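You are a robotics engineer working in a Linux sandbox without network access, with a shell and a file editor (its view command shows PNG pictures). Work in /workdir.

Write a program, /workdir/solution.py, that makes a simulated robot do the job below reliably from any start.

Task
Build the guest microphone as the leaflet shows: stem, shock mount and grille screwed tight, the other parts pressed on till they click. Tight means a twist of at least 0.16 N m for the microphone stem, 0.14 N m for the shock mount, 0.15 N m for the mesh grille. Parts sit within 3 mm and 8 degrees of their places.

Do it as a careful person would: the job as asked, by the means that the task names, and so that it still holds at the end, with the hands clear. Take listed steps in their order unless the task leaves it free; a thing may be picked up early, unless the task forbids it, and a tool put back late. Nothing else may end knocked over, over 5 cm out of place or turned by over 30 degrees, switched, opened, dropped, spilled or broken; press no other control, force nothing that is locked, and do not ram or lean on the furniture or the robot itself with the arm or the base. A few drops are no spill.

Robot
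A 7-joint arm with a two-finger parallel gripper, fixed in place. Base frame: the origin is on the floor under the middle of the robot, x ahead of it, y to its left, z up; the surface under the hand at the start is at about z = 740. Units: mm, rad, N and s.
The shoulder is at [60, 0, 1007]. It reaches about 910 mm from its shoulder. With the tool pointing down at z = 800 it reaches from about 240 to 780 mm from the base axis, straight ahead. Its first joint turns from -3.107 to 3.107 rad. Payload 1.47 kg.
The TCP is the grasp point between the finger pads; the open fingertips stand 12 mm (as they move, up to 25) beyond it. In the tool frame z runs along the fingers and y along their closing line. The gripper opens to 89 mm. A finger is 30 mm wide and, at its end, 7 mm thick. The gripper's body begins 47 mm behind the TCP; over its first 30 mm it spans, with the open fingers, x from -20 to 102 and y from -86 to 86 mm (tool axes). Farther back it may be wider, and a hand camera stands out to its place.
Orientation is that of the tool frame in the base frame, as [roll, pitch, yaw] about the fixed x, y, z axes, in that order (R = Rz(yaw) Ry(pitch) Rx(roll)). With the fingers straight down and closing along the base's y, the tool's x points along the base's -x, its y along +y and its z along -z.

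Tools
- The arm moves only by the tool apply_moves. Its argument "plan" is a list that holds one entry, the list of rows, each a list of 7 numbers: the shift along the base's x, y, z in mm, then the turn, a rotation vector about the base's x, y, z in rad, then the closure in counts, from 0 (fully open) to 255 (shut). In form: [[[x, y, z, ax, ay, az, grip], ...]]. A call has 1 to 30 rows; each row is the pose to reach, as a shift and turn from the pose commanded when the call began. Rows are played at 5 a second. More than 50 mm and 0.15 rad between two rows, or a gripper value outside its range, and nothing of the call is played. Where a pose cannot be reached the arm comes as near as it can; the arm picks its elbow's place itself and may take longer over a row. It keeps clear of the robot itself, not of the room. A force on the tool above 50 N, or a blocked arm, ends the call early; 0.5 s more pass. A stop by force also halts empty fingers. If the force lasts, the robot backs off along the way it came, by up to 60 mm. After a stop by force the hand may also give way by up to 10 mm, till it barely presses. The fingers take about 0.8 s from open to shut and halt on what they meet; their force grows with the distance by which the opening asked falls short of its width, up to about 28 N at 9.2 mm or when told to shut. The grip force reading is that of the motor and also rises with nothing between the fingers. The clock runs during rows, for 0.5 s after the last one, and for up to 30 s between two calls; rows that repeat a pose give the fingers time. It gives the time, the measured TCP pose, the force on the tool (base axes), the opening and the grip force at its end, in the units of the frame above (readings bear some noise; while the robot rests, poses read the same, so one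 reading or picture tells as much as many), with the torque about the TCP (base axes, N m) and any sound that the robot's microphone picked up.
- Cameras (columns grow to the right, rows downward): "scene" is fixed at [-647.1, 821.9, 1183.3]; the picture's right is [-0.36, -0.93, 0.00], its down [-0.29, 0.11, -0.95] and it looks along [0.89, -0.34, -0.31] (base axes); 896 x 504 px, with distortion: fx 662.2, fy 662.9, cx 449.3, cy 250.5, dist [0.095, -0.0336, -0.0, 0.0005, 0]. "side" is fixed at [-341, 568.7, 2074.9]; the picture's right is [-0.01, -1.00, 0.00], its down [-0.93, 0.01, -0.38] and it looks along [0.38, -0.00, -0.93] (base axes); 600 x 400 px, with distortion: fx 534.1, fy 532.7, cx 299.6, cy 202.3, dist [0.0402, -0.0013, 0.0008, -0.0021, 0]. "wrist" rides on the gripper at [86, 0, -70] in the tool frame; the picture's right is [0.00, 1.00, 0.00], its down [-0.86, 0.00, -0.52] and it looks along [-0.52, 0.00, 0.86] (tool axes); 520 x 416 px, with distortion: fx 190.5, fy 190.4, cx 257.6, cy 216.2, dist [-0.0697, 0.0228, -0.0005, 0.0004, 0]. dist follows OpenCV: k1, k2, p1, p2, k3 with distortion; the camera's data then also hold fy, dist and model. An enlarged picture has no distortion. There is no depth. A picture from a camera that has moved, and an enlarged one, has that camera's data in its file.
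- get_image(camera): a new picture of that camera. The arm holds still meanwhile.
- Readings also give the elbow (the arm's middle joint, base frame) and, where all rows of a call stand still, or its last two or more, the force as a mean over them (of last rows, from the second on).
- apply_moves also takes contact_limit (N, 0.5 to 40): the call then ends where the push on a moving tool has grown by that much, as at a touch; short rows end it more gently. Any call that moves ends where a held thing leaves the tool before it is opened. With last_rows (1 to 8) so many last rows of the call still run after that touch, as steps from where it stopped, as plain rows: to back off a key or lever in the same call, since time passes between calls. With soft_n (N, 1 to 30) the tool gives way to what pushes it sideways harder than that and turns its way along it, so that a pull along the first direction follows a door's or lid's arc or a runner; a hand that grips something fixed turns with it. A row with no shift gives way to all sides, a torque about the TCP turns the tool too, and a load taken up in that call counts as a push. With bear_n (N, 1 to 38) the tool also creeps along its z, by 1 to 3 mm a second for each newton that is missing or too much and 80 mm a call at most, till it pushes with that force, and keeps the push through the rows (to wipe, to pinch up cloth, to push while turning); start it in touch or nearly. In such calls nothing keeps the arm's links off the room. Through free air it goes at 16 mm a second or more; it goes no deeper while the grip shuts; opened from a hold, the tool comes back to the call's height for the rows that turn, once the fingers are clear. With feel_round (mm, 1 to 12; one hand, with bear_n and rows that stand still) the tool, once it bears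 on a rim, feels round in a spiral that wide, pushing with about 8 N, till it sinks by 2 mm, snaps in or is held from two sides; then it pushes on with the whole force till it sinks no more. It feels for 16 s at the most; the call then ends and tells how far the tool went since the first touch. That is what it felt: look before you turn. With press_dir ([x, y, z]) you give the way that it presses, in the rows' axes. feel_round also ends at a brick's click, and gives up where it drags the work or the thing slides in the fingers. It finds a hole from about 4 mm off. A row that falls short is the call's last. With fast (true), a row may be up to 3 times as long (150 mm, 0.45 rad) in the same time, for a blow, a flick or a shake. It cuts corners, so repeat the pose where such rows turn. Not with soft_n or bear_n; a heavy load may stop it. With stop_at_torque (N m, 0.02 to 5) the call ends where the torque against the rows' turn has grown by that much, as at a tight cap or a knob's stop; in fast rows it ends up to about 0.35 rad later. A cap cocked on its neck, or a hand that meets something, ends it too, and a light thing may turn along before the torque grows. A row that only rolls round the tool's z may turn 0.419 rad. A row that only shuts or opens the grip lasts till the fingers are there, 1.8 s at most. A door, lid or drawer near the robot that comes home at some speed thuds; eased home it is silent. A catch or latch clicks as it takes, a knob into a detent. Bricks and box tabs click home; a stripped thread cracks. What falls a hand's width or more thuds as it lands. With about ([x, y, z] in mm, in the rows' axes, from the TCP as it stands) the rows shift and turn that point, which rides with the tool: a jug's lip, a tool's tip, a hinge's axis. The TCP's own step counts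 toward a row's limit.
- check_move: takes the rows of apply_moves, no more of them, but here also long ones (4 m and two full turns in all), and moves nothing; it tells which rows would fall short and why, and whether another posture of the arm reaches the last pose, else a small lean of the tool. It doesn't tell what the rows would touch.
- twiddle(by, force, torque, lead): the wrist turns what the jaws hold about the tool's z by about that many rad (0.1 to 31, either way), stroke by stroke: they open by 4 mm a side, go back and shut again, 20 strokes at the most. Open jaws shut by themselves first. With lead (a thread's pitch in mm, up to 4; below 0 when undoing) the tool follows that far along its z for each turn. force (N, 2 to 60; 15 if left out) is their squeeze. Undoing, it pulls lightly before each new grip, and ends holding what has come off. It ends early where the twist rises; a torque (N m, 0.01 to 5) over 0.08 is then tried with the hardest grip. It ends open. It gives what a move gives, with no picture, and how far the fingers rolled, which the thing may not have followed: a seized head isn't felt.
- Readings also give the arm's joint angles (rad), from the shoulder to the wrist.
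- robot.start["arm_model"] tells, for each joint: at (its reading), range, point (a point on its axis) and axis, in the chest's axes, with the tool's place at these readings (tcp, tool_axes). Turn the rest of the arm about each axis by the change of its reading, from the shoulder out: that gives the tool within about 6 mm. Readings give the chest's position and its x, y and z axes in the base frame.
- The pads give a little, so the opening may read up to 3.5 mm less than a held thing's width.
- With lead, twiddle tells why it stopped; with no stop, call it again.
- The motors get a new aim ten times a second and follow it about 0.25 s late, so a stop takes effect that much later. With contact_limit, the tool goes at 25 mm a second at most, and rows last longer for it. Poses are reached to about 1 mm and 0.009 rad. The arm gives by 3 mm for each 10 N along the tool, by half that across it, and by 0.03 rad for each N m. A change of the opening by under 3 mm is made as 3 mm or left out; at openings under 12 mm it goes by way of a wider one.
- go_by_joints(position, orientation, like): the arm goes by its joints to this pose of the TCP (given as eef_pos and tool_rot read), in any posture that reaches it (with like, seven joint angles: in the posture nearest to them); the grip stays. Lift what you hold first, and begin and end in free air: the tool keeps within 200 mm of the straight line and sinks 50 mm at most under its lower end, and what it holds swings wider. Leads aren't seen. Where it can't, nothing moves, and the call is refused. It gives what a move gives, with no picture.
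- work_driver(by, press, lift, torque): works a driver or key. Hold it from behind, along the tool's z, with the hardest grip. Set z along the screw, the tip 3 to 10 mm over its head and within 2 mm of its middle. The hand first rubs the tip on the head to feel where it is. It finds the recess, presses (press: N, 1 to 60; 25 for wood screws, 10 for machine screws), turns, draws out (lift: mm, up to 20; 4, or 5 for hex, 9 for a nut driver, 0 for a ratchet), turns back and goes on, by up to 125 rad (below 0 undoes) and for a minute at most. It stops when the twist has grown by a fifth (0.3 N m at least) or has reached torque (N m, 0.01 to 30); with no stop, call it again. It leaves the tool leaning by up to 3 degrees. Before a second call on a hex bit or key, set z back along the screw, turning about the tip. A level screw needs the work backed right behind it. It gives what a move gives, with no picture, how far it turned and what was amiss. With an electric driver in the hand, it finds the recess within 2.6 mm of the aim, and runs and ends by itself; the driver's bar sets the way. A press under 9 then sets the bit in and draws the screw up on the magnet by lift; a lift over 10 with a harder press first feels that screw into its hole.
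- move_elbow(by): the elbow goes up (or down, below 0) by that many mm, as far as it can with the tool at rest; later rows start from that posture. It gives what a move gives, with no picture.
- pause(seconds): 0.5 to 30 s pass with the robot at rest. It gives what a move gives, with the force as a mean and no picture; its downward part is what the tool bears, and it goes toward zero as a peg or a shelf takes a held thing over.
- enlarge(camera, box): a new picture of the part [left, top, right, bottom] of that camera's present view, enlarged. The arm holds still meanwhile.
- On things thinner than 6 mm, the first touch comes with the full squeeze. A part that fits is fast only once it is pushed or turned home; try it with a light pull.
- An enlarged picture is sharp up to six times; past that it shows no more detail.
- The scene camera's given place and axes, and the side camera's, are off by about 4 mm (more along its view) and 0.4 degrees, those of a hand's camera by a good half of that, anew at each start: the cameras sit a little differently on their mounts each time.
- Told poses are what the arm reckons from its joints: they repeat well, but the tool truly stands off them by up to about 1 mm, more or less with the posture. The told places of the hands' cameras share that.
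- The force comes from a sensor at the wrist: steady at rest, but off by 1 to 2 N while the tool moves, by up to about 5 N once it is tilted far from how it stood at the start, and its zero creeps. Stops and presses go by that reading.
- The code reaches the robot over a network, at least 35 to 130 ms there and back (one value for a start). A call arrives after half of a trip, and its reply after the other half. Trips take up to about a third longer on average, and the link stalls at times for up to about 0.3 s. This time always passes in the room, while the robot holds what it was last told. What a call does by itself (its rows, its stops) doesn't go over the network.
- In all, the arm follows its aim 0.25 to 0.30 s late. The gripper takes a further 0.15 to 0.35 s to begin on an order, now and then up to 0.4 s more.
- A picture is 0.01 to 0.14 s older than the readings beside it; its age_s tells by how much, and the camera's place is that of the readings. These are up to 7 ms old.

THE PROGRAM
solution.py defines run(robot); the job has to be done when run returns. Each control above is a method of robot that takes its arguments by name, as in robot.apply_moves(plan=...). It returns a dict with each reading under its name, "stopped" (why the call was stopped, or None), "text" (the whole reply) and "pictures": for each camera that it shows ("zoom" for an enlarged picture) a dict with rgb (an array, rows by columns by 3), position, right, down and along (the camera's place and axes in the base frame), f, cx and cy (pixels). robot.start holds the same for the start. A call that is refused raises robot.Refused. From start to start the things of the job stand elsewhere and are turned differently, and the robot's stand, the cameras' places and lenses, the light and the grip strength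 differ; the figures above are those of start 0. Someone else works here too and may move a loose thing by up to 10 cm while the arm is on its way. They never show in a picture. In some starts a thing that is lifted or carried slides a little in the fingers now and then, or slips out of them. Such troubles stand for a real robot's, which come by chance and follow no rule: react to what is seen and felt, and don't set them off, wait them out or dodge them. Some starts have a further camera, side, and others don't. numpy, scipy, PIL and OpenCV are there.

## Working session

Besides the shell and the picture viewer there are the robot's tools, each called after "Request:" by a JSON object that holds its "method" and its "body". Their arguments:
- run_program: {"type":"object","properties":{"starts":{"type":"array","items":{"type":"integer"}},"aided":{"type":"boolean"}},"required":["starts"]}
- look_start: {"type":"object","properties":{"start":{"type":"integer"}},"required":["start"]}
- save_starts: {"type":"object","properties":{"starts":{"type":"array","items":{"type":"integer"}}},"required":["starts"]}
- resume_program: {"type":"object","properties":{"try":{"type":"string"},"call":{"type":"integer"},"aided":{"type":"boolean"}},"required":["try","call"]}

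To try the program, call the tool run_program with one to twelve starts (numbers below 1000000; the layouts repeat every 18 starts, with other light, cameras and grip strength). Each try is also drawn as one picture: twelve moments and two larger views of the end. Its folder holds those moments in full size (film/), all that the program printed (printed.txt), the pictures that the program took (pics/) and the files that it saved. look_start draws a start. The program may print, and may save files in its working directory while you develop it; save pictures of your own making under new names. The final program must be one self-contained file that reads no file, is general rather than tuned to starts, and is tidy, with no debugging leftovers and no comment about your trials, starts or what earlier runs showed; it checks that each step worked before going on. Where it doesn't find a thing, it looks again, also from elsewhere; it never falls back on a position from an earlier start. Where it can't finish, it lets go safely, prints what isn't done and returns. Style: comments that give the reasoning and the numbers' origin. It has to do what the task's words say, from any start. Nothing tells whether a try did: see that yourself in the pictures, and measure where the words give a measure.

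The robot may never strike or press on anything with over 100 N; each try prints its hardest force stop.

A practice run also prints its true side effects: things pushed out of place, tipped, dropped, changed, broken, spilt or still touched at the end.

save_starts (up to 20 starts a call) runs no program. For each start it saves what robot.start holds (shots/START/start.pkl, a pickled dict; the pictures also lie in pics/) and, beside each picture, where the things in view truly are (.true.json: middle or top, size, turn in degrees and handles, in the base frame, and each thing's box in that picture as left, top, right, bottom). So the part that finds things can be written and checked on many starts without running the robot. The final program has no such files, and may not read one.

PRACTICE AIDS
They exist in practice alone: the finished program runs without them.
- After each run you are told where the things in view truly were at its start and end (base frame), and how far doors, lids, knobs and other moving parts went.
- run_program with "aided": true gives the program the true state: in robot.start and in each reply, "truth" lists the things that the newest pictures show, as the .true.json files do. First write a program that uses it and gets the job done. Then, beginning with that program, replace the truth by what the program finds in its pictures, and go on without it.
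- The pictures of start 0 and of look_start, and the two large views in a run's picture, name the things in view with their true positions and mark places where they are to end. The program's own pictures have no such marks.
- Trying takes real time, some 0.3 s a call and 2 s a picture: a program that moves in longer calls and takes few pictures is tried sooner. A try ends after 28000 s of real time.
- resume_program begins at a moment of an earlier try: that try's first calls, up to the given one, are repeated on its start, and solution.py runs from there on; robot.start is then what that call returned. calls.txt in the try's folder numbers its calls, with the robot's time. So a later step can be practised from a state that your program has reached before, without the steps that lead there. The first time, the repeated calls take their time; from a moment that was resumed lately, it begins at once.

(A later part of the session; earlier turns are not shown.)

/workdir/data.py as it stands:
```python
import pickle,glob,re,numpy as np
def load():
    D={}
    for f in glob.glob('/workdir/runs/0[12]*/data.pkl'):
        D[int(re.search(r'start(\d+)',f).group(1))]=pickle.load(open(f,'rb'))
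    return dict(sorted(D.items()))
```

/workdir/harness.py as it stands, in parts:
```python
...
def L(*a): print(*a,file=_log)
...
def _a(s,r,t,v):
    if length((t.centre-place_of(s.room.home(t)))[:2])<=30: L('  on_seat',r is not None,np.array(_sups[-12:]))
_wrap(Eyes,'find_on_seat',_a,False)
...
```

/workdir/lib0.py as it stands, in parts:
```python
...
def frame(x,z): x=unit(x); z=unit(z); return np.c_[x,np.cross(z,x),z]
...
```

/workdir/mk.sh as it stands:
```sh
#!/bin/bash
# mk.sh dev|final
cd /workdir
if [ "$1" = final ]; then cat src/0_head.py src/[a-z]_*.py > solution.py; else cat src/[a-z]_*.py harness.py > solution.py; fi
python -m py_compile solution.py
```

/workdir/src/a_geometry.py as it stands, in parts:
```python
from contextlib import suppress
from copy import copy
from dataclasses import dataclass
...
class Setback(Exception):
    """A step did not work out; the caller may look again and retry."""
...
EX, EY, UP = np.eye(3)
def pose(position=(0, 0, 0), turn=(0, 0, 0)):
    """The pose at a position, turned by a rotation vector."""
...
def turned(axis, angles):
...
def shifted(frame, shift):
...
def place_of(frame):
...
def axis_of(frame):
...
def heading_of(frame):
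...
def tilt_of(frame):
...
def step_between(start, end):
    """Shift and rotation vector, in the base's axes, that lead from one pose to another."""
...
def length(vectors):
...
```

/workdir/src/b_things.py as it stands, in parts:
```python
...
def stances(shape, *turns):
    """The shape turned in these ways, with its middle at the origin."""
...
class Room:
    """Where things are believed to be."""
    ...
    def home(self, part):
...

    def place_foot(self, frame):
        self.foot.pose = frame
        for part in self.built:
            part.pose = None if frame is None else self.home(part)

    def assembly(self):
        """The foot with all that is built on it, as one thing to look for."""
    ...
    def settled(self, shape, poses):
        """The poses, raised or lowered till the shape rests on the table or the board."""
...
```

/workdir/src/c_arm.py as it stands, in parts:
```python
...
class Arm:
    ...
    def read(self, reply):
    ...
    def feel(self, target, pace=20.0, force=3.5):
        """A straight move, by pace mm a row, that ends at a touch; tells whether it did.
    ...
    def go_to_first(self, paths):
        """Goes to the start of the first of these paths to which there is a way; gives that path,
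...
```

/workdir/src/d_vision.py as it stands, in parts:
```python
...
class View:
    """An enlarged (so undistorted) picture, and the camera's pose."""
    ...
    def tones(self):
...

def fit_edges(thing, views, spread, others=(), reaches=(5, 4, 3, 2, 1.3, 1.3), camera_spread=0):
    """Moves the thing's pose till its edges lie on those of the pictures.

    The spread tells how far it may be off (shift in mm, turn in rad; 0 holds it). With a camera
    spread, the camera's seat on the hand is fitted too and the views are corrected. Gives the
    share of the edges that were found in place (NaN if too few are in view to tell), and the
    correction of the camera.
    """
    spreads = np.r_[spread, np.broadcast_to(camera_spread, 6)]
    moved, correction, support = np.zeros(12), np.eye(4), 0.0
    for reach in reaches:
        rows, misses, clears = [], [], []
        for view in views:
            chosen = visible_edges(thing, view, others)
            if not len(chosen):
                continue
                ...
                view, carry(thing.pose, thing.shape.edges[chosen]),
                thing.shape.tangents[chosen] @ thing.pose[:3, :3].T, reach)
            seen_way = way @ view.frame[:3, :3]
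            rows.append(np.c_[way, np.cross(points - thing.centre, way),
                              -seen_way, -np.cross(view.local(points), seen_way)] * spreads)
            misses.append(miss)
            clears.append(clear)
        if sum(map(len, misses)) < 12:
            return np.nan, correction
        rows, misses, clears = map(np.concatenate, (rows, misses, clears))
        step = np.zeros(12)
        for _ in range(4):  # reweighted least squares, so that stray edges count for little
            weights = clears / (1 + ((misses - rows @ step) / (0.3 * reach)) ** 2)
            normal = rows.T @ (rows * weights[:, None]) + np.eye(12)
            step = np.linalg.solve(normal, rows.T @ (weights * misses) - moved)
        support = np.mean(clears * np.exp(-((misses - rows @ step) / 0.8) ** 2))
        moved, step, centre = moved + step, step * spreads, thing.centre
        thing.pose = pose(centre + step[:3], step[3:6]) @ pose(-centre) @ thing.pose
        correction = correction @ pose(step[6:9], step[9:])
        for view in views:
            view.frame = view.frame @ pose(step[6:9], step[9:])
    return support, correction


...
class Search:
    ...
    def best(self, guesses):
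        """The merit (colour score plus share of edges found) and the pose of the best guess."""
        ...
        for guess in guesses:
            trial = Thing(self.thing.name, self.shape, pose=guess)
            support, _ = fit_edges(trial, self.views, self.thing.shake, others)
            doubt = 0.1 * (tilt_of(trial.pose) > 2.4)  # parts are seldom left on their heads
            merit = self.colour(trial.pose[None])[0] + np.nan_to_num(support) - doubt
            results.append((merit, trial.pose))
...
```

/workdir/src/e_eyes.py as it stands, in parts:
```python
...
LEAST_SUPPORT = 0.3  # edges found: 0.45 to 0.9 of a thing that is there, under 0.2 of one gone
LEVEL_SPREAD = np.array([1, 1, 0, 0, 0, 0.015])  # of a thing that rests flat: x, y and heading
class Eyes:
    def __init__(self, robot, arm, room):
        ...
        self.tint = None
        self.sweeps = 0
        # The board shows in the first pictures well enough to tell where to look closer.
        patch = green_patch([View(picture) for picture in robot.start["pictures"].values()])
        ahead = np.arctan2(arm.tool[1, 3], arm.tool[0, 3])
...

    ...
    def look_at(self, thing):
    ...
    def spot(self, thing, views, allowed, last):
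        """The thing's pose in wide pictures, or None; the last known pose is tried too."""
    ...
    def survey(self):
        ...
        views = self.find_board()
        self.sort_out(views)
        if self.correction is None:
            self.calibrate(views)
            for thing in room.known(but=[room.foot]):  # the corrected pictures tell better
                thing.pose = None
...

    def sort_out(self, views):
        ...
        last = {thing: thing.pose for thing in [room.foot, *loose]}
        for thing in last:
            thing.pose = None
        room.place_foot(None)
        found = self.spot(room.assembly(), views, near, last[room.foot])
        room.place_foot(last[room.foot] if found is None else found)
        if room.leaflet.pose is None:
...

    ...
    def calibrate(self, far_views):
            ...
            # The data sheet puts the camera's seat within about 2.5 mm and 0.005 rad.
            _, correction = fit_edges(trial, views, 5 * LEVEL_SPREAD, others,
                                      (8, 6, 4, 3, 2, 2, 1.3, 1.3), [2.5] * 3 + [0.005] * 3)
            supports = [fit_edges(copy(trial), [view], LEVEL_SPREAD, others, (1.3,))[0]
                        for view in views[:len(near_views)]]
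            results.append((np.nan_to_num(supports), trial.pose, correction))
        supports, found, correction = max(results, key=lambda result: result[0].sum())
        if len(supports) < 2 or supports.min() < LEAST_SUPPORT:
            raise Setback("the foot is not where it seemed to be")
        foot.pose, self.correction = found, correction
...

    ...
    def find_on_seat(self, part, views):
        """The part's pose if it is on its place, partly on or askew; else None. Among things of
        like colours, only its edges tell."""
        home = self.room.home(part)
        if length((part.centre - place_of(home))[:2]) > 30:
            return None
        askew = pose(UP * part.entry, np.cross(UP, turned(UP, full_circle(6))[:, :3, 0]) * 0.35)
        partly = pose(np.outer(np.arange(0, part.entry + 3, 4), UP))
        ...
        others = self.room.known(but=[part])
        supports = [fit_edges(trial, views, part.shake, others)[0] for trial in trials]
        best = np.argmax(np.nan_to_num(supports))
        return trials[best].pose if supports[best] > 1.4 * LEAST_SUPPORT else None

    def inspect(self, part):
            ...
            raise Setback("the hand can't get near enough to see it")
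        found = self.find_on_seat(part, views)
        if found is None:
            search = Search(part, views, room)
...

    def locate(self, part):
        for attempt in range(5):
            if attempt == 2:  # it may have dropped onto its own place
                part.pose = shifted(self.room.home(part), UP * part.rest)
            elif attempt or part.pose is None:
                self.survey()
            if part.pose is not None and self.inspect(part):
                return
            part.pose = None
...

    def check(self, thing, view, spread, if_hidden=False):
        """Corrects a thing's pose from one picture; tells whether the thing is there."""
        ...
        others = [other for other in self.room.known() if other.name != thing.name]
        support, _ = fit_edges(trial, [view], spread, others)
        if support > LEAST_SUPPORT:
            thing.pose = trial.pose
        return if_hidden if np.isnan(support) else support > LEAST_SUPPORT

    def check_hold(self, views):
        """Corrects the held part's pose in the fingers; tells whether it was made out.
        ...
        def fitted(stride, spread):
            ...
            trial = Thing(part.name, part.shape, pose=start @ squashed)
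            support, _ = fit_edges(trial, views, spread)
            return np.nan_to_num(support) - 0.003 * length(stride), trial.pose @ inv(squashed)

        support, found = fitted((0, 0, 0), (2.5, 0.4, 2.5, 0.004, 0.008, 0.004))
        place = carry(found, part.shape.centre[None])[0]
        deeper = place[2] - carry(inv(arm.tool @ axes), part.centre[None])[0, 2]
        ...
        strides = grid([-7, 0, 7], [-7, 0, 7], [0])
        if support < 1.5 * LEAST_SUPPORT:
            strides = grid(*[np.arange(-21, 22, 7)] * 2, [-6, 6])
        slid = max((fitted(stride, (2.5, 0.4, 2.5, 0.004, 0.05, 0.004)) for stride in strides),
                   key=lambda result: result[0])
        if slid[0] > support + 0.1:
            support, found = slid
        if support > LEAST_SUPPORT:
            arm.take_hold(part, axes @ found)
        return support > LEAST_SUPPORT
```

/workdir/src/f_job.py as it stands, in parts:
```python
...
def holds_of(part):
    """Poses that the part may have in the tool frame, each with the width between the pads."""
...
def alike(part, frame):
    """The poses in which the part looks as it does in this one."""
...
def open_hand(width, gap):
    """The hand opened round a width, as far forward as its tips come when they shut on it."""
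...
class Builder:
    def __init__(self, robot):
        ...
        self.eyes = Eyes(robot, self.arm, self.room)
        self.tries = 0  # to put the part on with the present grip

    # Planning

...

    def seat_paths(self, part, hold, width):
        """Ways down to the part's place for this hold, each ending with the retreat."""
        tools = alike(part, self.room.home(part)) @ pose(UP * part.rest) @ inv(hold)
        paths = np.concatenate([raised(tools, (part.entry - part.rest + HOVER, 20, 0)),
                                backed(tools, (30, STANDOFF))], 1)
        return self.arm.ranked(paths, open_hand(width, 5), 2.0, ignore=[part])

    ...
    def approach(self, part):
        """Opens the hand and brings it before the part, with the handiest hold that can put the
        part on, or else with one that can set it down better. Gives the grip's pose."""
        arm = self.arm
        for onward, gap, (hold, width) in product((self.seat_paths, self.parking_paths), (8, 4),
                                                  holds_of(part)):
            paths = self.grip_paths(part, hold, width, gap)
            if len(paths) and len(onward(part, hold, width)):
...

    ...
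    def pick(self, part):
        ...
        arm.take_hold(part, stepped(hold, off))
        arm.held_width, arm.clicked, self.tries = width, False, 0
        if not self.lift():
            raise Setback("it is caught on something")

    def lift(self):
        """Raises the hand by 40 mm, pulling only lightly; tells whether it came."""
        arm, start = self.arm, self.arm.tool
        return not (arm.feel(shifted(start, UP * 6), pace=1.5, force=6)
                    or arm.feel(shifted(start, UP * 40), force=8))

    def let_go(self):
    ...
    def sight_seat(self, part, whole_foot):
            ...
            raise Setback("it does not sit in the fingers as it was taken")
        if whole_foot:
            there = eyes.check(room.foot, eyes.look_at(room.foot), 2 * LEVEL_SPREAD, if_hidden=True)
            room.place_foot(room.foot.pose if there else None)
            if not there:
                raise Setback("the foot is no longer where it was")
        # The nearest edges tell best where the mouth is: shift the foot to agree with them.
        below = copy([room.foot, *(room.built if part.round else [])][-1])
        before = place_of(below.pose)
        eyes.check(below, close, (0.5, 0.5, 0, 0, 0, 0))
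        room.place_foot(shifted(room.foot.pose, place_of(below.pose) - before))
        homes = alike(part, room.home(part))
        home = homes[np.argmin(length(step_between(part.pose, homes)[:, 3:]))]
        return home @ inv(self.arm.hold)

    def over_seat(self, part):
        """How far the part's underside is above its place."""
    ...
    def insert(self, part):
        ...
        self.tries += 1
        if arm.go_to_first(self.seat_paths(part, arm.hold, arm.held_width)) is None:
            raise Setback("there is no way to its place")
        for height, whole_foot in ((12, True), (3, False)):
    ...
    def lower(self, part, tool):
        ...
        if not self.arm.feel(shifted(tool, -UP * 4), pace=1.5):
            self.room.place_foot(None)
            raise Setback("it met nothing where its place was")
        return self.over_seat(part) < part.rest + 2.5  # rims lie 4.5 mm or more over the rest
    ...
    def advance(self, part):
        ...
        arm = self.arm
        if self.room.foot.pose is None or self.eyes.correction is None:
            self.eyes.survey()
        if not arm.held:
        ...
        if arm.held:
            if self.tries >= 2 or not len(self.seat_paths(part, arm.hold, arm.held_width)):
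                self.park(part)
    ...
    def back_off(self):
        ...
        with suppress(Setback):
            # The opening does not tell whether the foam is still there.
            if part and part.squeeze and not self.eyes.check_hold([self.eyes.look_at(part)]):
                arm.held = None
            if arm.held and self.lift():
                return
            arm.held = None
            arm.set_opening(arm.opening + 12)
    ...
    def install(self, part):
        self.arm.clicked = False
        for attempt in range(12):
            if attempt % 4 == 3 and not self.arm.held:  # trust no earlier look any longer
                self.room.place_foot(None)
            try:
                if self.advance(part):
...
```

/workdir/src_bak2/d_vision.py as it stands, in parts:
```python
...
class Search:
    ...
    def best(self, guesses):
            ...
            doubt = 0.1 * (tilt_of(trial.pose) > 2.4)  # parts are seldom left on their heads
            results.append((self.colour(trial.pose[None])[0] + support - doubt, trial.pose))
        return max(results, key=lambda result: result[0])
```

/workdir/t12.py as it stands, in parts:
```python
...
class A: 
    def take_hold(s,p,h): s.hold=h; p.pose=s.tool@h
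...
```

```bash
cd /workdir; cp -r src src_bak4; python - <<'E'
def edit(p,*pairs):
    s=open(p).read()
    for a,b in pairs:
        assert s.count(a)==1,(p,a,s.count(a))
        s=s.replace(a,b)
    open(p,'w').write(s)
edit('src/a_geometry.py',
('from contextlib import suppress\n','from collections import Counter, namedtuple\nfrom contextlib import suppress\n'))
edit('src/d_vision.py',
('''def fit_edges(thing''','''Fit = namedtuple("Fit", "support count correction")


def fit_edges(thing'''),
('''    share of the edges that were found in place (NaN if too few are in view to tell), and the
    correction of the camera.
''','''    share of the edge samples that were found in place (none if too few are in view to tell),
    their count, and the correction of the camera.
'''),
('''            return np.nan, correction
''','''            return Fit(0.0, 0, correction)
'''),
('''    return support, correction
''','''    return Fit(support, len(misses), correction)
'''),
('''            support, _ = fit_edges(trial, self.views, self.thing.shake, others)
''','''            support = fit_edges(trial, self.views, self.thing.shake, others).support
'''),
('np.nan_to_num(support) - doubt','support - doubt'))
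edit('src/e_eyes.py',
('''        self.sweeps = 0
''','''        self.sweeps = 0
        self.in_doubt = True  # whether things need a new survey
'''),
('''            self.sort_out(views)

    def sort_out''','''            self.sort_out(views)
        self.in_doubt = False

    def sort_out'''),
('''        for thing in last:
            thing.pose = None
        room.place_foot(None)
        found = self.spot(room.assembly(), views, near, last[room.foot])
''','''        assembly = room.assembly()
        if self.correction is not None:  # from afar it may seem turned round; it is known better
            turn = heading_of(inv(room.board.pose) @ room.foot.pose)
            assembly.stances = stances(assembly.shape, turned(UP, turn + np.linspace(-1, 1, 9)))
        for thing in last:
            thing.pose = None
        room.place_foot(None)
        found = self.spot(assembly, views, near, last[room.foot])
'''),
('''            _, correction = fit_edges(trial, views, 5 * LEVEL_SPREAD, others,
                                      (8, 6, 4, 3, 2, 2, 1.3, 1.3), [2.5] * 3 + [0.005] * 3)
            supports = [fit_edges(copy(trial), [view], LEVEL_SPREAD, others, (1.3,))[0]
                        for view in views[:len(near_views)]]
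            results.append((np.nan_to_num(supports), trial.pose, correction))
        supports, found, correction = max(results, key=lambda result: result[0].sum())
        if len(supports) < 2 or supports.min() < LEAST_SUPPORT:
''','''            fit = fit_edges(trial, views, 5 * LEVEL_SPREAD, others, (8, 6, 4, 3, 2, 2, 1.3, 1.3),
                            [2.5] * 3 + [0.005] * 3)
            supports = [fit_edges(copy(trial), [view], LEVEL_SPREAD, others, (1.3,)).support
                        for view in views[:len(near_views)]]
            results.append((supports, trial.pose, fit.correction))
        supports, found, correction = max(results, key=lambda result: sum(result[0]))
        if len(supports) < 2 or min(supports) < LEAST_SUPPORT:
'''),
('''        supports = [fit_edges(trial, views, part.shake, others)[0] for trial in trials]
        best = np.argmax(np.nan_to_num(supports))
        return trials[best].pose if supports[best] > 1.4 * LEAST_SUPPORT else None
''','''        supports = [fit_edges(trial, views, part.shake, others).support for trial in trials]
        return trials[np.argmax(supports)].pose if max(supports) > 1.4 * LEAST_SUPPORT else None
'''),
('''        support, _ = fit_edges(trial, [view], spread, others)
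        if support > LEAST_SUPPORT:
            thing.pose = trial.pose
        return if_hidden if np.isnan(support) else support > LEAST_SUPPORT
''','''        fit = fit_edges(trial, [view], spread, others)
        if fit.support > LEAST_SUPPORT:
            thing.pose = trial.pose
        return fit.support > LEAST_SUPPORT if fit.count else if_hidden
'''),
('''            support, _ = fit_edges(trial, views, spread)
            return np.nan_to_num(support) - 0.003 * length(stride), trial.pose @ inv(squashed)

        support, found = fitted((0, 0, 0), (2.5, 0.4, 2.5, 0.004, 0.008, 0.004))
''','''            return fit_edges(trial, views, spread), trial.pose @ inv(squashed)

        def merit(fit, found):
            """Counts edges, lest a pose gain by hiding some; large slides are the rarer ones."""
            step = step_between(inv(axes) @ arm.hold @ pose(part.shape.centre),
                                found @ pose(part.shape.centre))
            gain = (fit.support - LEAST_SUPPORT) * fit.count / max(kept.count, 50)
            return gain - 0.002 * length(step[:3]) - 0.3 * length(step[3:])

        kept, found = fitted((0, 0, 0), (2.5, 0.4, 2.5, 0.004, 0.008, 0.004))
        fit = kept
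'''),
('''        if support < 1.5 * LEAST_SUPPORT:
            strides''','''        if kept.support < 1.5 * LEAST_SUPPORT:
            strides'''),
('''                   key=lambda result: result[0])
        if slid[0] > support + 0.1:
            support, found = slid
        if support > LEAST_SUPPORT:
            arm.take_hold(part, axes @ found)
        return support > LEAST_SUPPORT
''','''                   key=lambda result: merit(*result))
        if merit(*slid) > merit(kept, found) + 0.08:
            fit, found = slid
        if fit.support > LEAST_SUPPORT:
            arm.take_hold(part, axes @ found)
        return fit.support > LEAST_SUPPORT
'''))
edit('src/f_job.py',
('''        self.tries = 0  # to put the part on with the present grip
''','''        self.tries = 0  # to put the part on with the present grip
        self.uses = Counter()  # of each hold, on the present part
'''),
('''    def seat_paths(self, part, hold, width):
        """Ways down to the part's place for this hold, each ending with the retreat."""
        tools = alike(part, self.room.home(part)) @ pose(UP * part.rest) @ inv(hold)
''','''    def seat_paths(self, part, hold, width, spare=2.0):
        """Ways down to the part's place for this hold, each ending with the retreat. Before the
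        grip they are planned with room to spare, since the true hold will differ a little."""
        tools = alike(part, self.room.home(part)) @ pose(UP * (part.rest - spare)) @ inv(hold)
'''),
('open_hand(width, 5), 2.0, ignore=[part])','open_hand(width, 5), 1.0 + spare, ignore=[part])'),
('''        part on, or else with one that can set it down better. Gives the grip's pose."""
        arm = self.arm
        for onward, gap, (hold, width) in product((self.seat_paths, self.parking_paths), (8, 4),
                                                  holds_of(part)):
''','''        part on, or else with one that can set it down better. A hold that has twice come to
        nothing is passed over. Gives the grip's pose, the hold and its width."""
        arm = self.arm
        holds = [(hold, width) for hold, width in holds_of(part) if self.uses[hold.tobytes()] < 2]
        for onward, gap, (hold, width) in product((self.seat_paths, self.parking_paths), (8, 4),
                                                  holds):
'''),
('''        arm.held_width, arm.clicked, self.tries = width, False, 0
        if not self.lift():
''','''        arm.held_width, arm.clicked, self.tries = width, False, 0
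        self.uses[hold.tobytes()] += 1
        if not self.lift():
'''),
('''        """Raises the hand by 40 mm, pulling only lightly; tells whether it came."""
        arm, start = self.arm, self.arm.tool
        return not (arm.feel(shifted(start, UP * 6), pace=1.5, force=6)
                    or arm.feel(shifted(start, UP * 40), force=8))
''','''        """Raises the held part by 40 mm, pulling only lightly; tells whether it came. From its
        place, where it may sit askew, it comes off along its axis."""
        arm, start, part = self.arm, self.arm.tool, self.arm.held
        way = axis_of(part.pose) if self.over_seat(part) > -5 and tilt_of(part.pose) < 0.6 else UP
        return not (arm.feel(shifted(start, way * 6), pace=1.5, force=6)
                    or arm.feel(shifted(start, way * 40), force=8))
'''),
('''        if whole_foot:
            there = eyes.check(room.foot, eyes.look_at(room.foot), 2 * LEVEL_SPREAD, if_hidden=True)
            room.place_foot(room.foot.pose if there else None)
            if not there:
                raise Setback("the foot is no longer where it was")
        # The nearest edges tell best where the mouth is: shift the foot to agree with them.
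        below = copy([room.foot, *(room.built if part.round else [])][-1])
        before = place_of(below.pose)
        eyes.check(below, close, (0.5, 0.5, 0, 0, 0, 0))
        room.place_foot(shifted(room.foot.pose, place_of(below.pose) - before))
''','''        if whole_foot:
            if not eyes.check(room.foot, eyes.look_at(room.foot), 2 * LEVEL_SPREAD, if_hidden=True):
                eyes.in_doubt = True
                raise Setback("the foot is no longer where it was")
            room.place_foot(room.foot.pose)
        # The nearest edges tell best where the mouth is: from the bottom up, shift the foot to
        # agree with each thing on it.
        for below in map(copy, [room.foot, *(room.built if part.round else [])][-3:]):
            before = place_of(below.pose)
            eyes.check(below, close, (0.5, 0.5, 0, 0, 0, 0))
            room.place_foot(shifted(room.foot.pose, place_of(below.pose) - before))
'''),
('''        if arm.go_to_first(self.seat_paths(part, arm.hold, arm.held_width)) is None:
''','''        if arm.go_to_first(self.seat_paths(part, arm.hold, arm.held_width, 0)) is None:
'''),
('''            self.room.place_foot(None)
            raise Setback("it met nothing''','''            self.eyes.in_doubt = True
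            raise Setback("it met nothing'''),
('''        if self.room.foot.pose is None or self.eyes.correction is None:
''','''        if self.eyes.in_doubt:
'''),
('not len(self.seat_paths(part, arm.hold, arm.held_width)):','not len(self.seat_paths(part, arm.hold, arm.held_width, 0)):'),
('''            # The opening does not tell whether the foam is still there.
            if part and part.squeeze and not self.eyes.check_hold([self.eyes.look_at(part)]):
                arm.held = None
            if arm.held and self.lift():
                return
''','''            if part and self.lift():
                # The opening does not tell whether the foam is still there.
                if not part.squeeze or self.eyes.check_hold([self.eyes.look_at(part)]):
                    return
'''),
('''        self.arm.clicked = False
        for attempt in range(12):
            if attempt % 4 == 3 and not self.arm.held:  # trust no earlier look any longer
                self.room.place_foot(None)
''','''        self.arm.clicked = False
        self.uses.clear()
        for attempt in range(12):
            self.eyes.in_doubt |= attempt % 4 == 3 and not self.arm.held
'''))
E
grep -n "place_foot(None)\|isnan\|nan_to_num(supp" src/*.py; python t12.py > t12.out; awk '{ if (match($0,/\[[^]]*\]/)) { m=substr($0,RSTART+1,RLENGTH-2); split(m,a," "); if (a[1]^2+a[3]^2>3 || a[4]^2>1.5) print } }' t12.out | cut -c1-130; wc -l t12.out
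```

```text
src/e_eyes.py:136:        room.place_foot(None)
024_0 0059 ne stem 1 0.68 0.69 [ 1.5  0.3  1.2 -0.1] [-1.  -0.5  1.5] [ 0.5 -0.2  2.8] 0/0
024_0 0147 k mount 1 0.67 0.81 [-0.3 -0.4  2.6  2. ] [ 2.8 -0.4 -3.7] [ 1.7 -0.8 -1.1] 2/2
024_3 0365 m cover 1 0.26 0.69 [  6.8  -0.1 -12.2   4.9] [-2.1 -1.  13.7] [ 2.3 -1.1  0.9] 10/0
024_3 0370 m cover 1 0.22 0.55 [  9.3  -0.4 -11.   12.1] [-2.8  0.3 13.5] [ 0.5 -0.1  1.5] 12/16
024_3 0374 m cover 1 0.32 0.53 [  7.9  -0.1 -12.7   5.7] [-3.  -0.7 14.1] [ 2.1 -0.8  0.8] 6/15
024_3 0603 m cover 1 0.62 0.61 [-2.6  0.1 -2.3 -0. ] [1.2 0.3 5.7] [-1.5  0.4  3.4] 25/26
024_4 0166 k mount 1 0.68 0.79 [-0.6  0.1  1.2 -2.1] [ 0.1 -0.7 -1.6] [ 0.4 -0.6 -0.3] 2/2
024_7 0472 m cover 1 0.52 0.61 [ 1.5 -0.5  0.3  4.6] [ 4.7 -0.7  0.8] [ 3.9 -1.2  0.7] 9/1
024_7 0477 m cover 1 0.44 0.57 [ 2.3 -0.8  0.7  7. ] [ 4.4 -0.5  0.7] [ 3.3 -1.3  0.8] 7/14
024_7 0531 m cover 1 0.70 0.72 [-2.3  0.3 -2.1 -0. ] [ 1.7 -0.6  4.1] [-0.7 -0.3  2. ] 0/2
028_37 0054 ne stem 1 0.71 0.75 [ 1.5  0.4  1.2 -0.4] [ 0.8 -1.1  0.3] [ 2.4 -0.7  1.7] 0/1
028_37 0220 ne body 1 0.25 0.72 [ 3.1 -0.   9.4  0.2] [-3.9 -1.3 -6.6] [-0.9 -1.3  2.6] 0/1
028_37 0242 ne body 1 0.67 0.73 [-3.  -0.  -6.8 -3.9] [ 2.1 -0.2  9.1] [ 1.1 -0.2  4.8] 4/6
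028_37 0489 m cover 1 0.60 0.66 [ 1.9 -0.2  1.8 -0. ] [-5.  -0.3  0.7] [-3.  -0.6  2.5] 14/8
028_37 0575  screen 1 0.56 0.59 [ 1.9  0.   0.6 -0. ] [ 0.   1.  -3.6] [ 2.   1.3 -3. ] 0/0
028_42 0206 ne stem 1 0.57 0.66 [-0.4 -0.6  0.  -3.3] [ 1.  -0.5 -3.5] [ 1.3 -1.  -1.7] 3/4
028_42 0210 ne stem 1 0.57 0.67 [-2.4  0.1 -1.4 -3. ] [ 2.3 -0.6 -1.3] [ 0.6 -0.5 -0.9] 3/3
028_44 0361 m cover 1 0.03 0.41 [12.1 -0.1  6.7 -0.3] [  1.2  -0.8 -38.5] [ 13.4  -0.9 -31.8] 2/0
028_48 0377 m cover 1 0.35 0.61 [-0.3 -0.3  8.6 -0.9] [ 1.6 -0.3 -5.8] [ 1.8 -0.6  2.9] 1/0
187 t12.out
```

```bash
cd /workdir; cat > ed.py <<'E'
def edit(p,*pairs):
    p='/workdir/'+p; s=open(p).read()
    for a,b in pairs:
        assert s.count(a)==1,(p,a,s.count(a))
        s=s.replace(a,b)
    open(p,'w').write(s)
def between(p,a,b,new):
    p='/workdir/'+p; s=open(p).read(); i=s.index(a); j=s.index(b,i) if b else len(s)
    open(p,'w').write(s[:i]+new+s[j:])
E
python - <<'E'
from ed import *
edit('src/b_things.py',
('''    def place_foot(self''','''    def near_home(self, part):
        return length((part.centre - place_of(self.home(part)))[:2]) < 30

    def place_foot(self'''))
edit('src/e_eyes.py',
('''        home = self.room.home(part)
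        if length((part.centre - place_of(home))[:2]) > 30:
            return None
''','''        home = self.room.home(part)
'''),
('''        found = self.find_on_seat(part, views)
''','''        found = self.find_on_seat(part, views) if room.near_home(part) else None
'''),
('''    def locate(self, part):
        for attempt in range(5):
            if attempt == 2:  # it may have dropped onto its own place
                part.pose = shifted(self.room.home(part), UP * part.rest)
''','''    def locate(self, part):
        room = self.room
        if part.pose is not None and not room.near_home(part):  # it may have slipped in mid-air
            part.pose = room.settled(part.shape, part.pose)
        for attempt in range(5):
            if attempt == 2:  # it may have dropped onto its own place
                part.pose = shifted(room.home(part), UP * part.rest)
'''))
edit('src/f_job.py',
('''        way = axis_of(part.pose) if self.over_seat(part) > -5 and tilt_of(part.pose) < 0.6 else UP
''','''        way = axis_of(part.pose) if self.room.near_home(part) and tilt_of(part.pose) < 0.6 else UP
'''))
edit('harness.py',("    if length((t.centre-place_of(s.room.home(t)))[:2])<=30: L(","    L("))
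E
./mk.sh dev && echo ok
```

```text
ok
```

Request:
{"method": "run_program", "body": {"starts": [49,50,51,52,53,54,56,57,58,59,61,65], "aided": true}}

```text
start 49: the program ran to its end; ended at 811 s after 475 calls; force stops 0; side effects: none; picture: runs/029_start49/film.png
truly, at the start (base frame, mm): microphone stem middle [78.0, 511.0, 759.0], turned 78.0 degrees; shock mount middle [125.0, 675.0, 768.0], turned -60.0 degrees; microphone body middle [305.0, 390.0, 767.0], turned -25.0 degrees; microphone capsule middle [303.0, 465.0, 757.0], turned -47.0 degrees; mesh grille middle [233.0, 235.0, 767.0], turned 120.0 degrees; foam cover middle [441.0, 424.0, 774.0], turned -128.0 degrees; pop screen middle [39.0, 704.0, 857.0], turned -45.0 degrees; green work board middle [173.0, 499.0, 751.0], turned -45.0 degrees; microphone foot middle [202.0, 527.0, 763.0], turned -45.0 degrees
truly, at the end (base frame, mm): microphone stem middle [220.0, 507.0, 799.0], turned 9.0 degrees; shock mount middle [220.0, 507.0, 846.0], turned -98.0 degrees; microphone body middle [220.0, 507.0, 890.0], turned -9.0 degrees; microphone capsule middle [220.0, 507.0, 940.0], turned -37.0 degrees; mesh grille middle [220.0, 507.0, 945.0], turned 106.0 degrees; foam cover middle [220.0, 507.0, 954.0], turned -97.0 degrees; pop screen middle [167.0, 561.0, 876.0], turned -45.0 degrees; microphone foot middle [201.0, 527.0, 763.0], turned -46.0 degrees; green work board middle [173.0, 499.0, 751.0], turned -45.0 degrees; guest microphone leaflet middle [380.0, 784.0, 873.0], turned -57.0 degrees
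shock mount: the fingers closed to 0 mm instead of on it
The microphone is built.

start 50: the program ran to its end; ended at 791 s after 442 calls; force stops 0; side effects: none; picture: runs/029_start50/film.png
truly, at the start (base frame, mm): microphone stem middle [319.0, 285.0, 759.0], turned -150.0 degrees; shock mount middle [303.0, 425.0, 768.0], turned -60.0 degrees; microphone body middle [244.0, 167.0, 767.0], turned 175.0 degrees; microphone capsule middle [297.0, 190.0, 757.0], turned 68.0 degrees; mesh grille middle [470.0, -30.0, 769.0], turned -16.0 degrees; foam cover middle [332.0, -50.0, 775.0], turned 32.0 degrees; pop screen middle [425.0, 470.0, 857.0], turned -90.0 degrees; purple t-shirt middle [613.0, -211.0, 784.0], its own corners (two of the hem, then the upper outer ends) [[605.0, -118.0, 743.0], [631.0, -222.0, 742.0], [484.0, -131.0, 752.0], [672.0, -143.0, 741.0]], the middle of its top edge [581.0, -322.0, 745.0], 12% lying open
truly, at the end (base frame, mm): microphone stem middle [413.0, 200.0, 799.0], turned -54.0 degrees; shock mount middle [413.0, 200.0, 846.0], turned -95.0 degrees; microphone body middle [413.0, 200.0, 890.0], turned -160.0 degrees; microphone capsule middle [413.0, 200.0, 940.0], turned 68.0 degrees; mesh grille middle [413.0, 200.0, 945.0], turned 26.0 degrees; foam cover middle [413.0, 200.0, 954.0], turned 71.0 degrees; pop screen middle [415.0, 276.0, 876.0], turned -92.0 degrees; microphone foot middle [414.0, 228.0, 763.0], turned -91.0 degrees; green work board middle [375.0, 230.0, 751.0], turned -90.0 degrees; guest microphone leaflet middle [723.0, 176.0, 873.0], turned -98.0 degrees
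The microphone is built.

start 51: the simulator could not run this start; take another

start 52: the program ran to its end; ended at 827 s after 488 calls; force stops 0; side effects: none; picture: runs/029_start52/film.png
truly, at the start (base frame, mm): microphone stem middle [155.0, 540.0, 759.0], turned -116.0 degrees; shock mount middle [124.0, 456.0, 768.0], turned -22.0 degrees; microphone body middle [458.0, 405.0, 767.0], turned -115.0 degrees; microphone capsule middle [209.0, 440.0, 757.0], turned -24.0 degrees; mesh grille middle [450.0, 321.0, 769.0], turned -118.0 degrees; foam cover middle [537.0, 270.0, 772.0], turned 37.0 degrees; pop screen middle [145.0, 668.0, 857.0], turned -45.0 degrees
truly, at the end (base frame, mm): microphone stem middle [328.0, 472.0, 799.0], turned -60.0 degrees; shock mount middle [328.0, 472.0, 846.0], turned -41.0 degrees; microphone body middle [328.0, 472.0, 890.0], turned -28.0 degrees; microphone capsule middle [328.0, 472.0, 940.0], turned -31.0 degrees; mesh grille middle [328.0, 472.0, 945.0], turned -92.0 degrees; foam cover middle [328.0, 472.0, 954.0], turned 63.0 degrees; pop screen middle [275.0, 526.0, 876.0], turned -46.0 degrees; microphone foot middle [309.0, 491.0, 763.0], turned -45.0 degrees; green work board middle [280.0, 463.0, 751.0], turned -45.0 degrees; guest microphone leaflet middle [556.0, 622.0, 873.0], turned -36.0 degrees
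foam cover: it is not to be seen on its place
foam cover: it does not sit on its place
foam cover: it is caught on something
The microphone is built.

start 53: the simulator could not run this start; take another

start 54: the program ran to its end; ended at 716 s after 419 calls; force stops 0; side effects: none; picture: runs/029_start54/film.png
truly, at the start (base frame, mm): microphone stem middle [41.0, 680.0, 759.0], turned -1.0 degrees; shock mount middle [-55.0, 522.0, 765.0], turned -155.0 degrees; microphone body middle [64.0, 468.0, 767.0], turned 21.0 degrees; microphone capsule middle [233.0, 404.0, 757.0], turned -137.0 degrees; mesh grille middle [377.0, 409.0, 769.0], turned -71.0 degrees; foam cover middle [268.0, 308.0, 775.0], turned 138.0 degrees; pop screen middle [4.0, 739.0, 857.0], turned -45.0 degrees; purple t-shirt middle [618.0, 390.0, 784.0], its own corners (two of the hem, then the upper outer ends) [[546.0, 450.0, 743.0], [638.0, 395.0, 742.0], [470.0, 355.0, 752.0], [612.0, 480.0, 741.0]], the middle of its top edge [674.0, 289.0, 745.0], 12% lying open
truly, at the end (base frame, mm): microphone stem middle [186.0, 542.0, 799.0], turned 9.0 degrees; shock mount middle [186.0, 542.0, 846.0], turned 156.0 degrees; microphone body middle [186.0, 542.0, 890.0], turned -5.0 degrees; microphone capsule middle [186.0, 542.0, 940.0], turned -136.0 degrees; mesh grille middle [186.0, 542.0, 945.0], turned -39.0 degrees; foam cover middle [186.0, 542.0, 954.0], turned 170.0 degrees; pop screen middle [133.0, 597.0, 876.0], turned -46.0 degrees; microphone foot middle [166.0, 562.0, 763.0], turned -46.0 degrees; green work board middle [138.0, 534.0, 751.0], turned -45.0 degrees; guest microphone leaflet middle [358.0, 812.0, 873.0],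 turned -50.0 degrees
The microphone is built.

start 56: the program ran to its end; ended at 784 s after 433 calls; force stops 0; side effects: none; picture: runs/029_start56/film.png
truly, at the start (base frame, mm): microphone stem middle [90.0, 581.0, 759.0], turned -156.0 degrees; shock mount middle [138.0, 675.0, 768.0], turned -45.0 degrees; microphone body middle [166.0, 445.0, 767.0], turned 3.0 degrees; microphone capsule middle [281.0, 634.0, 757.0], turned 155.0 degrees; mesh grille middle [473.0, 350.0, 763.0], turned 81.0 degrees; foam cover middle [310.0, 257.0, 775.0], turned -60.0 degrees; pop screen middle [74.0, 739.0, 857.0], turned -45.0 degrees; green work board middle [209.0, 534.0, 751.0], turned -45.0 degrees; microphone foot middle [237.0, 562.0, 763.0], turned -45.0 degrees
truly, at the end (base frame, mm): microphone stem middle [256.0, 541.0, 799.0], turned -4.0 degrees; shock mount middle [256.0, 541.0, 846.0], turned -38.0 degrees; microphone body middle [256.0, 541.0, 890.0], turned -63.0 degrees; microphone capsule middle [256.0, 541.0, 940.0], turned 142.0 degrees; mesh grille middle [256.0, 541.0, 945.0], turned 127.0 degrees; foam cover middle [256.0, 541.0, 954.0], turned -44.0 degrees; pop screen middle [203.0, 596.0, 876.0], turned -46.0 degrees; microphone foot middle [237.0, 562.0, 763.0], turned -46.0 degrees; green work board middle [208.0, 534.0, 751.0], turned -45.0 degrees; guest microphone leaflet middle [458.0, 763.0, 873.0], turned -38.0 degrees
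The microphone is built.

start 57: the simulator could not run this start; take another

start 58: the simulator could not run this start; take another

start 59: the program did not end by itself; ended at 13 s after 16 calls; force stops 0; side effects: none; picture: runs/029_start59/film.png
truly, at the start (base frame, mm): microphone stem middle [186.0, 542.0, 759.0], turned 117.0 degrees; shock mount middle [262.0, 687.0, 762.0], turned -179.0 degrees; microphone body middle [414.0, 340.0, 767.0], turned 112.0 degrees; microphone capsule middle [308.0, 359.0, 757.0], turned 145.0 degrees; mesh grille middle [528.0, 429.0, 763.0], turned -42.0 degrees; foam cover middle [346.0, 192.0, 773.0], turned 68.0 degrees; pop screen middle [145.0, 668.0, 857.0], turned -45.0 degrees
truly, at the end (base frame, mm): microphone stem middle [186.0, 542.0, 759.0], turned 117.0 degrees; shock mount middle [262.0, 687.0, 762.0], turned -179.0 degrees; microphone body middle [414.0, 340.0, 767.0], turned 112.0 degrees; microphone capsule middle [308.0, 359.0, 757.0], turned 145.0 degrees; mesh grille middle [528.0, 429.0, 763.0], turned -42.0 degrees; foam cover middle [346.0, 192.0, 773.0], turned 68.0 degrees; pop screen middle [145.0, 668.0, 857.0], turned -45.0 degrees; microphone foot middle [308.0, 491.0, 763.0], turned -45.0 degrees; green work board middle [279.0, 463.0, 751.0], turned -45.0 degrees

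start 61: the simulator could not run this start; take another

start 65: the simulator could not run this start; take another
```

```bash
cd /workdir; ls runs | grep 029; cat runs/029_start59/printed.txt; tail -5 runs/029_start59/log.txt | cut -c1-200; tail -3 runs/029_start59/calls.txt; for s in 51 53 57 58 61 65; do ls runs/029_start$s 2>/dev/null | head -5; done; free -m; df -h /workdir /tmp | cat; du -sh runs; grep -h END runs/029_*/log.txt; cat /sys/fs/cgroup/memory.max /sys/fs/cgroup/memory.peak /sys/fs/cgroup/memory.events 2>/dev/null
```

```text
029_start49
029_start50
029_start51
029_start52
029_start53
029_start54
029_start56
029_start57
029_start58
029_start59
029_start61
029_start65
  spot 1.32 0.80 foam cover c=[346.7 192.1 768.5] tilt=9.2 err=[ 0.7  0.1 -4.5] true tilt=9
  spot 1.12 1.32 microphone body c=[415.1 340.2 765. ] tilt=90.1 err=[ 1.1  0.2 -2. ] true tilt=90
  spot 1.13 1.12 microphone capsule c=[308.3 358.9 754.8] tilt=5.0 err=[ 0.3 -0.1 -2.2] true tilt=0
  spot 1.26 1.13 shock mount c=[263.3 687.1 762.3] tilt=2.2 err=[1.3 0.1 0.3] true tilt=0
  spot 0.96 1.26 mesh grille c=[529.1 429.6 760.8] tilt=0.6 err=[ 1.1  0.6 -2.2] true tilt=0
14 12.3 s apply_moves
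15 12.4 s enlarge
16 12.5 s enlarge
log.txt
pics
printed.txt
solution.py
log.txt
pics
printed.txt
solution.py
log.txt
pics
printed.txt
solution.py
log.txt
pics
printed.txt
solution.py
log.txt
pics
printed.txt
solution.py
log.txt
pics
printed.txt
solution.py
               total        used        free      shared  buff/cache   available
Mem:            3984         330        3556          13         320        3654
Swap:              0           0           0
Filesystem      Size  Used Avail Use% Mounted on
/dev/vda        252G  3.3G   78G   4% /
/dev/vda        252G  3.3G   78G   4% /
1.9G	runs
END calls=475 real=1213 cpu=117
END calls=442 real=1222 cpu=99
END calls=488 real=1252 cpu=131
END calls=419 real=1166 cpu=98
END calls=433 real=1173 cpu=96
```

```bash
cd /workdir; dmesg 2>/dev/null | grep -i "killed process" | tail -8 | cut -c1-200; for s in 51 53 57 58 61 65; do tail -1 runs/029_start$s/log.txt | cut -c1-100; cat runs/029_start$s/printed.txt | head -3; done; ls t*.py; rm -rf runs/00* runs/02[0-3]*/pics runs/01*/film; du -sh runs
```

```text
  spot 1.11 0.71 foam cover c=[469.6 380.  770.8] tilt=2.4 err=[ 0.6  0.  -4.2] true tilt=0
  spot 1.24 0.76 foam cover c=[416.4 204.2 766.8] tilt=5.1 err=[ 2.4  1.2 -2.2] true tilt=0
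  spot 1.24 1.01 shock mount c=[577.1 238.5 762.5] tilt=0.7 err=[ 1.1 -0.5  0.5] true tilt=0
  spot 1.25 0.82 foam cover c=[294.1  -6.1 775. ] tilt=7.4 err=[3.1 2.9 2. ] true tilt=8
  spot 1.02 1.23 mesh grille c=[445.7 373.  771.2] tilt=0.5 err=[-0.3 -1.   2.2] true tilt=0
  spot 0.68 0.93 pop screen c=[478.7 326.7 857.5] tilt=0.9 err=[3.7 6.7 0.5] true tilt=0 yaw=-91.1/-
t1.py
t10.py
t11.py
t12.py
t13.py
t2.py
t3.py
t4.py
t5.py
t6.py
t7.py
t8.py
t9.py
1.5G	runs
```

```bash
cd /workdir; cat > t14.py <<'E'
# offline survey: time and memory
from dev import *
import sys,resource,tracemalloc,re
def wide(n):
    f=glob.glob(f'/workdir/runs/0[12]*_start{n}/data.pkl')[0]; d=pickle.load(open(f,'rb'))
    return d['shots'][-1]['truth'],[s['pic'] for s in d['shots'] if s['tag']=='wide']
C=pickle.load(open('cal.pkl','rb'))
def survey(n,mem=False):
    tr,pics=wide(n)
    W=[View(p) for p in pics]
    tint=np.median(np.concatenate([v.tones[v.green] for v in W]),0)
    for v in W: v.tint=tint; v.frame=v.frame@C[n]
    room=Room(); b=tr['green work board']; room.board.pose=pose((*b['centre'][:2],740),UP*np.radians(b['yaw']))
    e=Eyes.__new__(Eyes); e.room=room; e.correction=None
    class A: held=None
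    e.arm=A
    if mem:
        sp=Eyes.spot
        def spot(s,t,*a):
            tracemalloc.reset_peak(); t0=time.time(); r=sp(s,t,*a); print(t.name,[x>>20 for x in tracemalloc.get_traced_memory()],round(time.time()-t0,1)); return r
        Eyes.spot=spot
    t0=time.time(); e.sort_out(W)
    return tr,room,time.time()-t0
if __name__=='__main__':
    if sys.argv[1]=='mem':
        print(resource.getrusage(0).ru_maxrss>>10); tracemalloc.start(); survey(24,True); print(tracemalloc.get_traced_memory()[1]>>20,resource.getrusage(0).ru_maxrss>>10)
    else:
        for n in sorted(C)[int(sys.argv[1])::2]:
            tr,room,t=survey(n)
            print(n,f'{t:.0f}s',' '.join(f"{p.name[-4:]} {'NONE' if p.pose is None else round(length(p.centre-tr[p.name]['centre']))}/{0 if p.pose is None else round(np.degrees(tilt_of(p.pose))-tr[p.name]['tilt'])}" for p in [room.foot,room.leaflet,*room.parts] if p.name in tr),flush=True)
E
python t14.py mem
```

```text
110
microphone foot [57, 119] 1.1
leaflet [58, 144] 0.5
pop screen [58, 119] 0.7
foam cover [58, 119] 0.8
microphone body [58, 119] 0.6
microphone capsule [58, 119] 0.5
shock mount [58, 119] 1.9
mesh grille [58, 119] 0.6
microphone stem [58, 119] 2.1
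119 253
```

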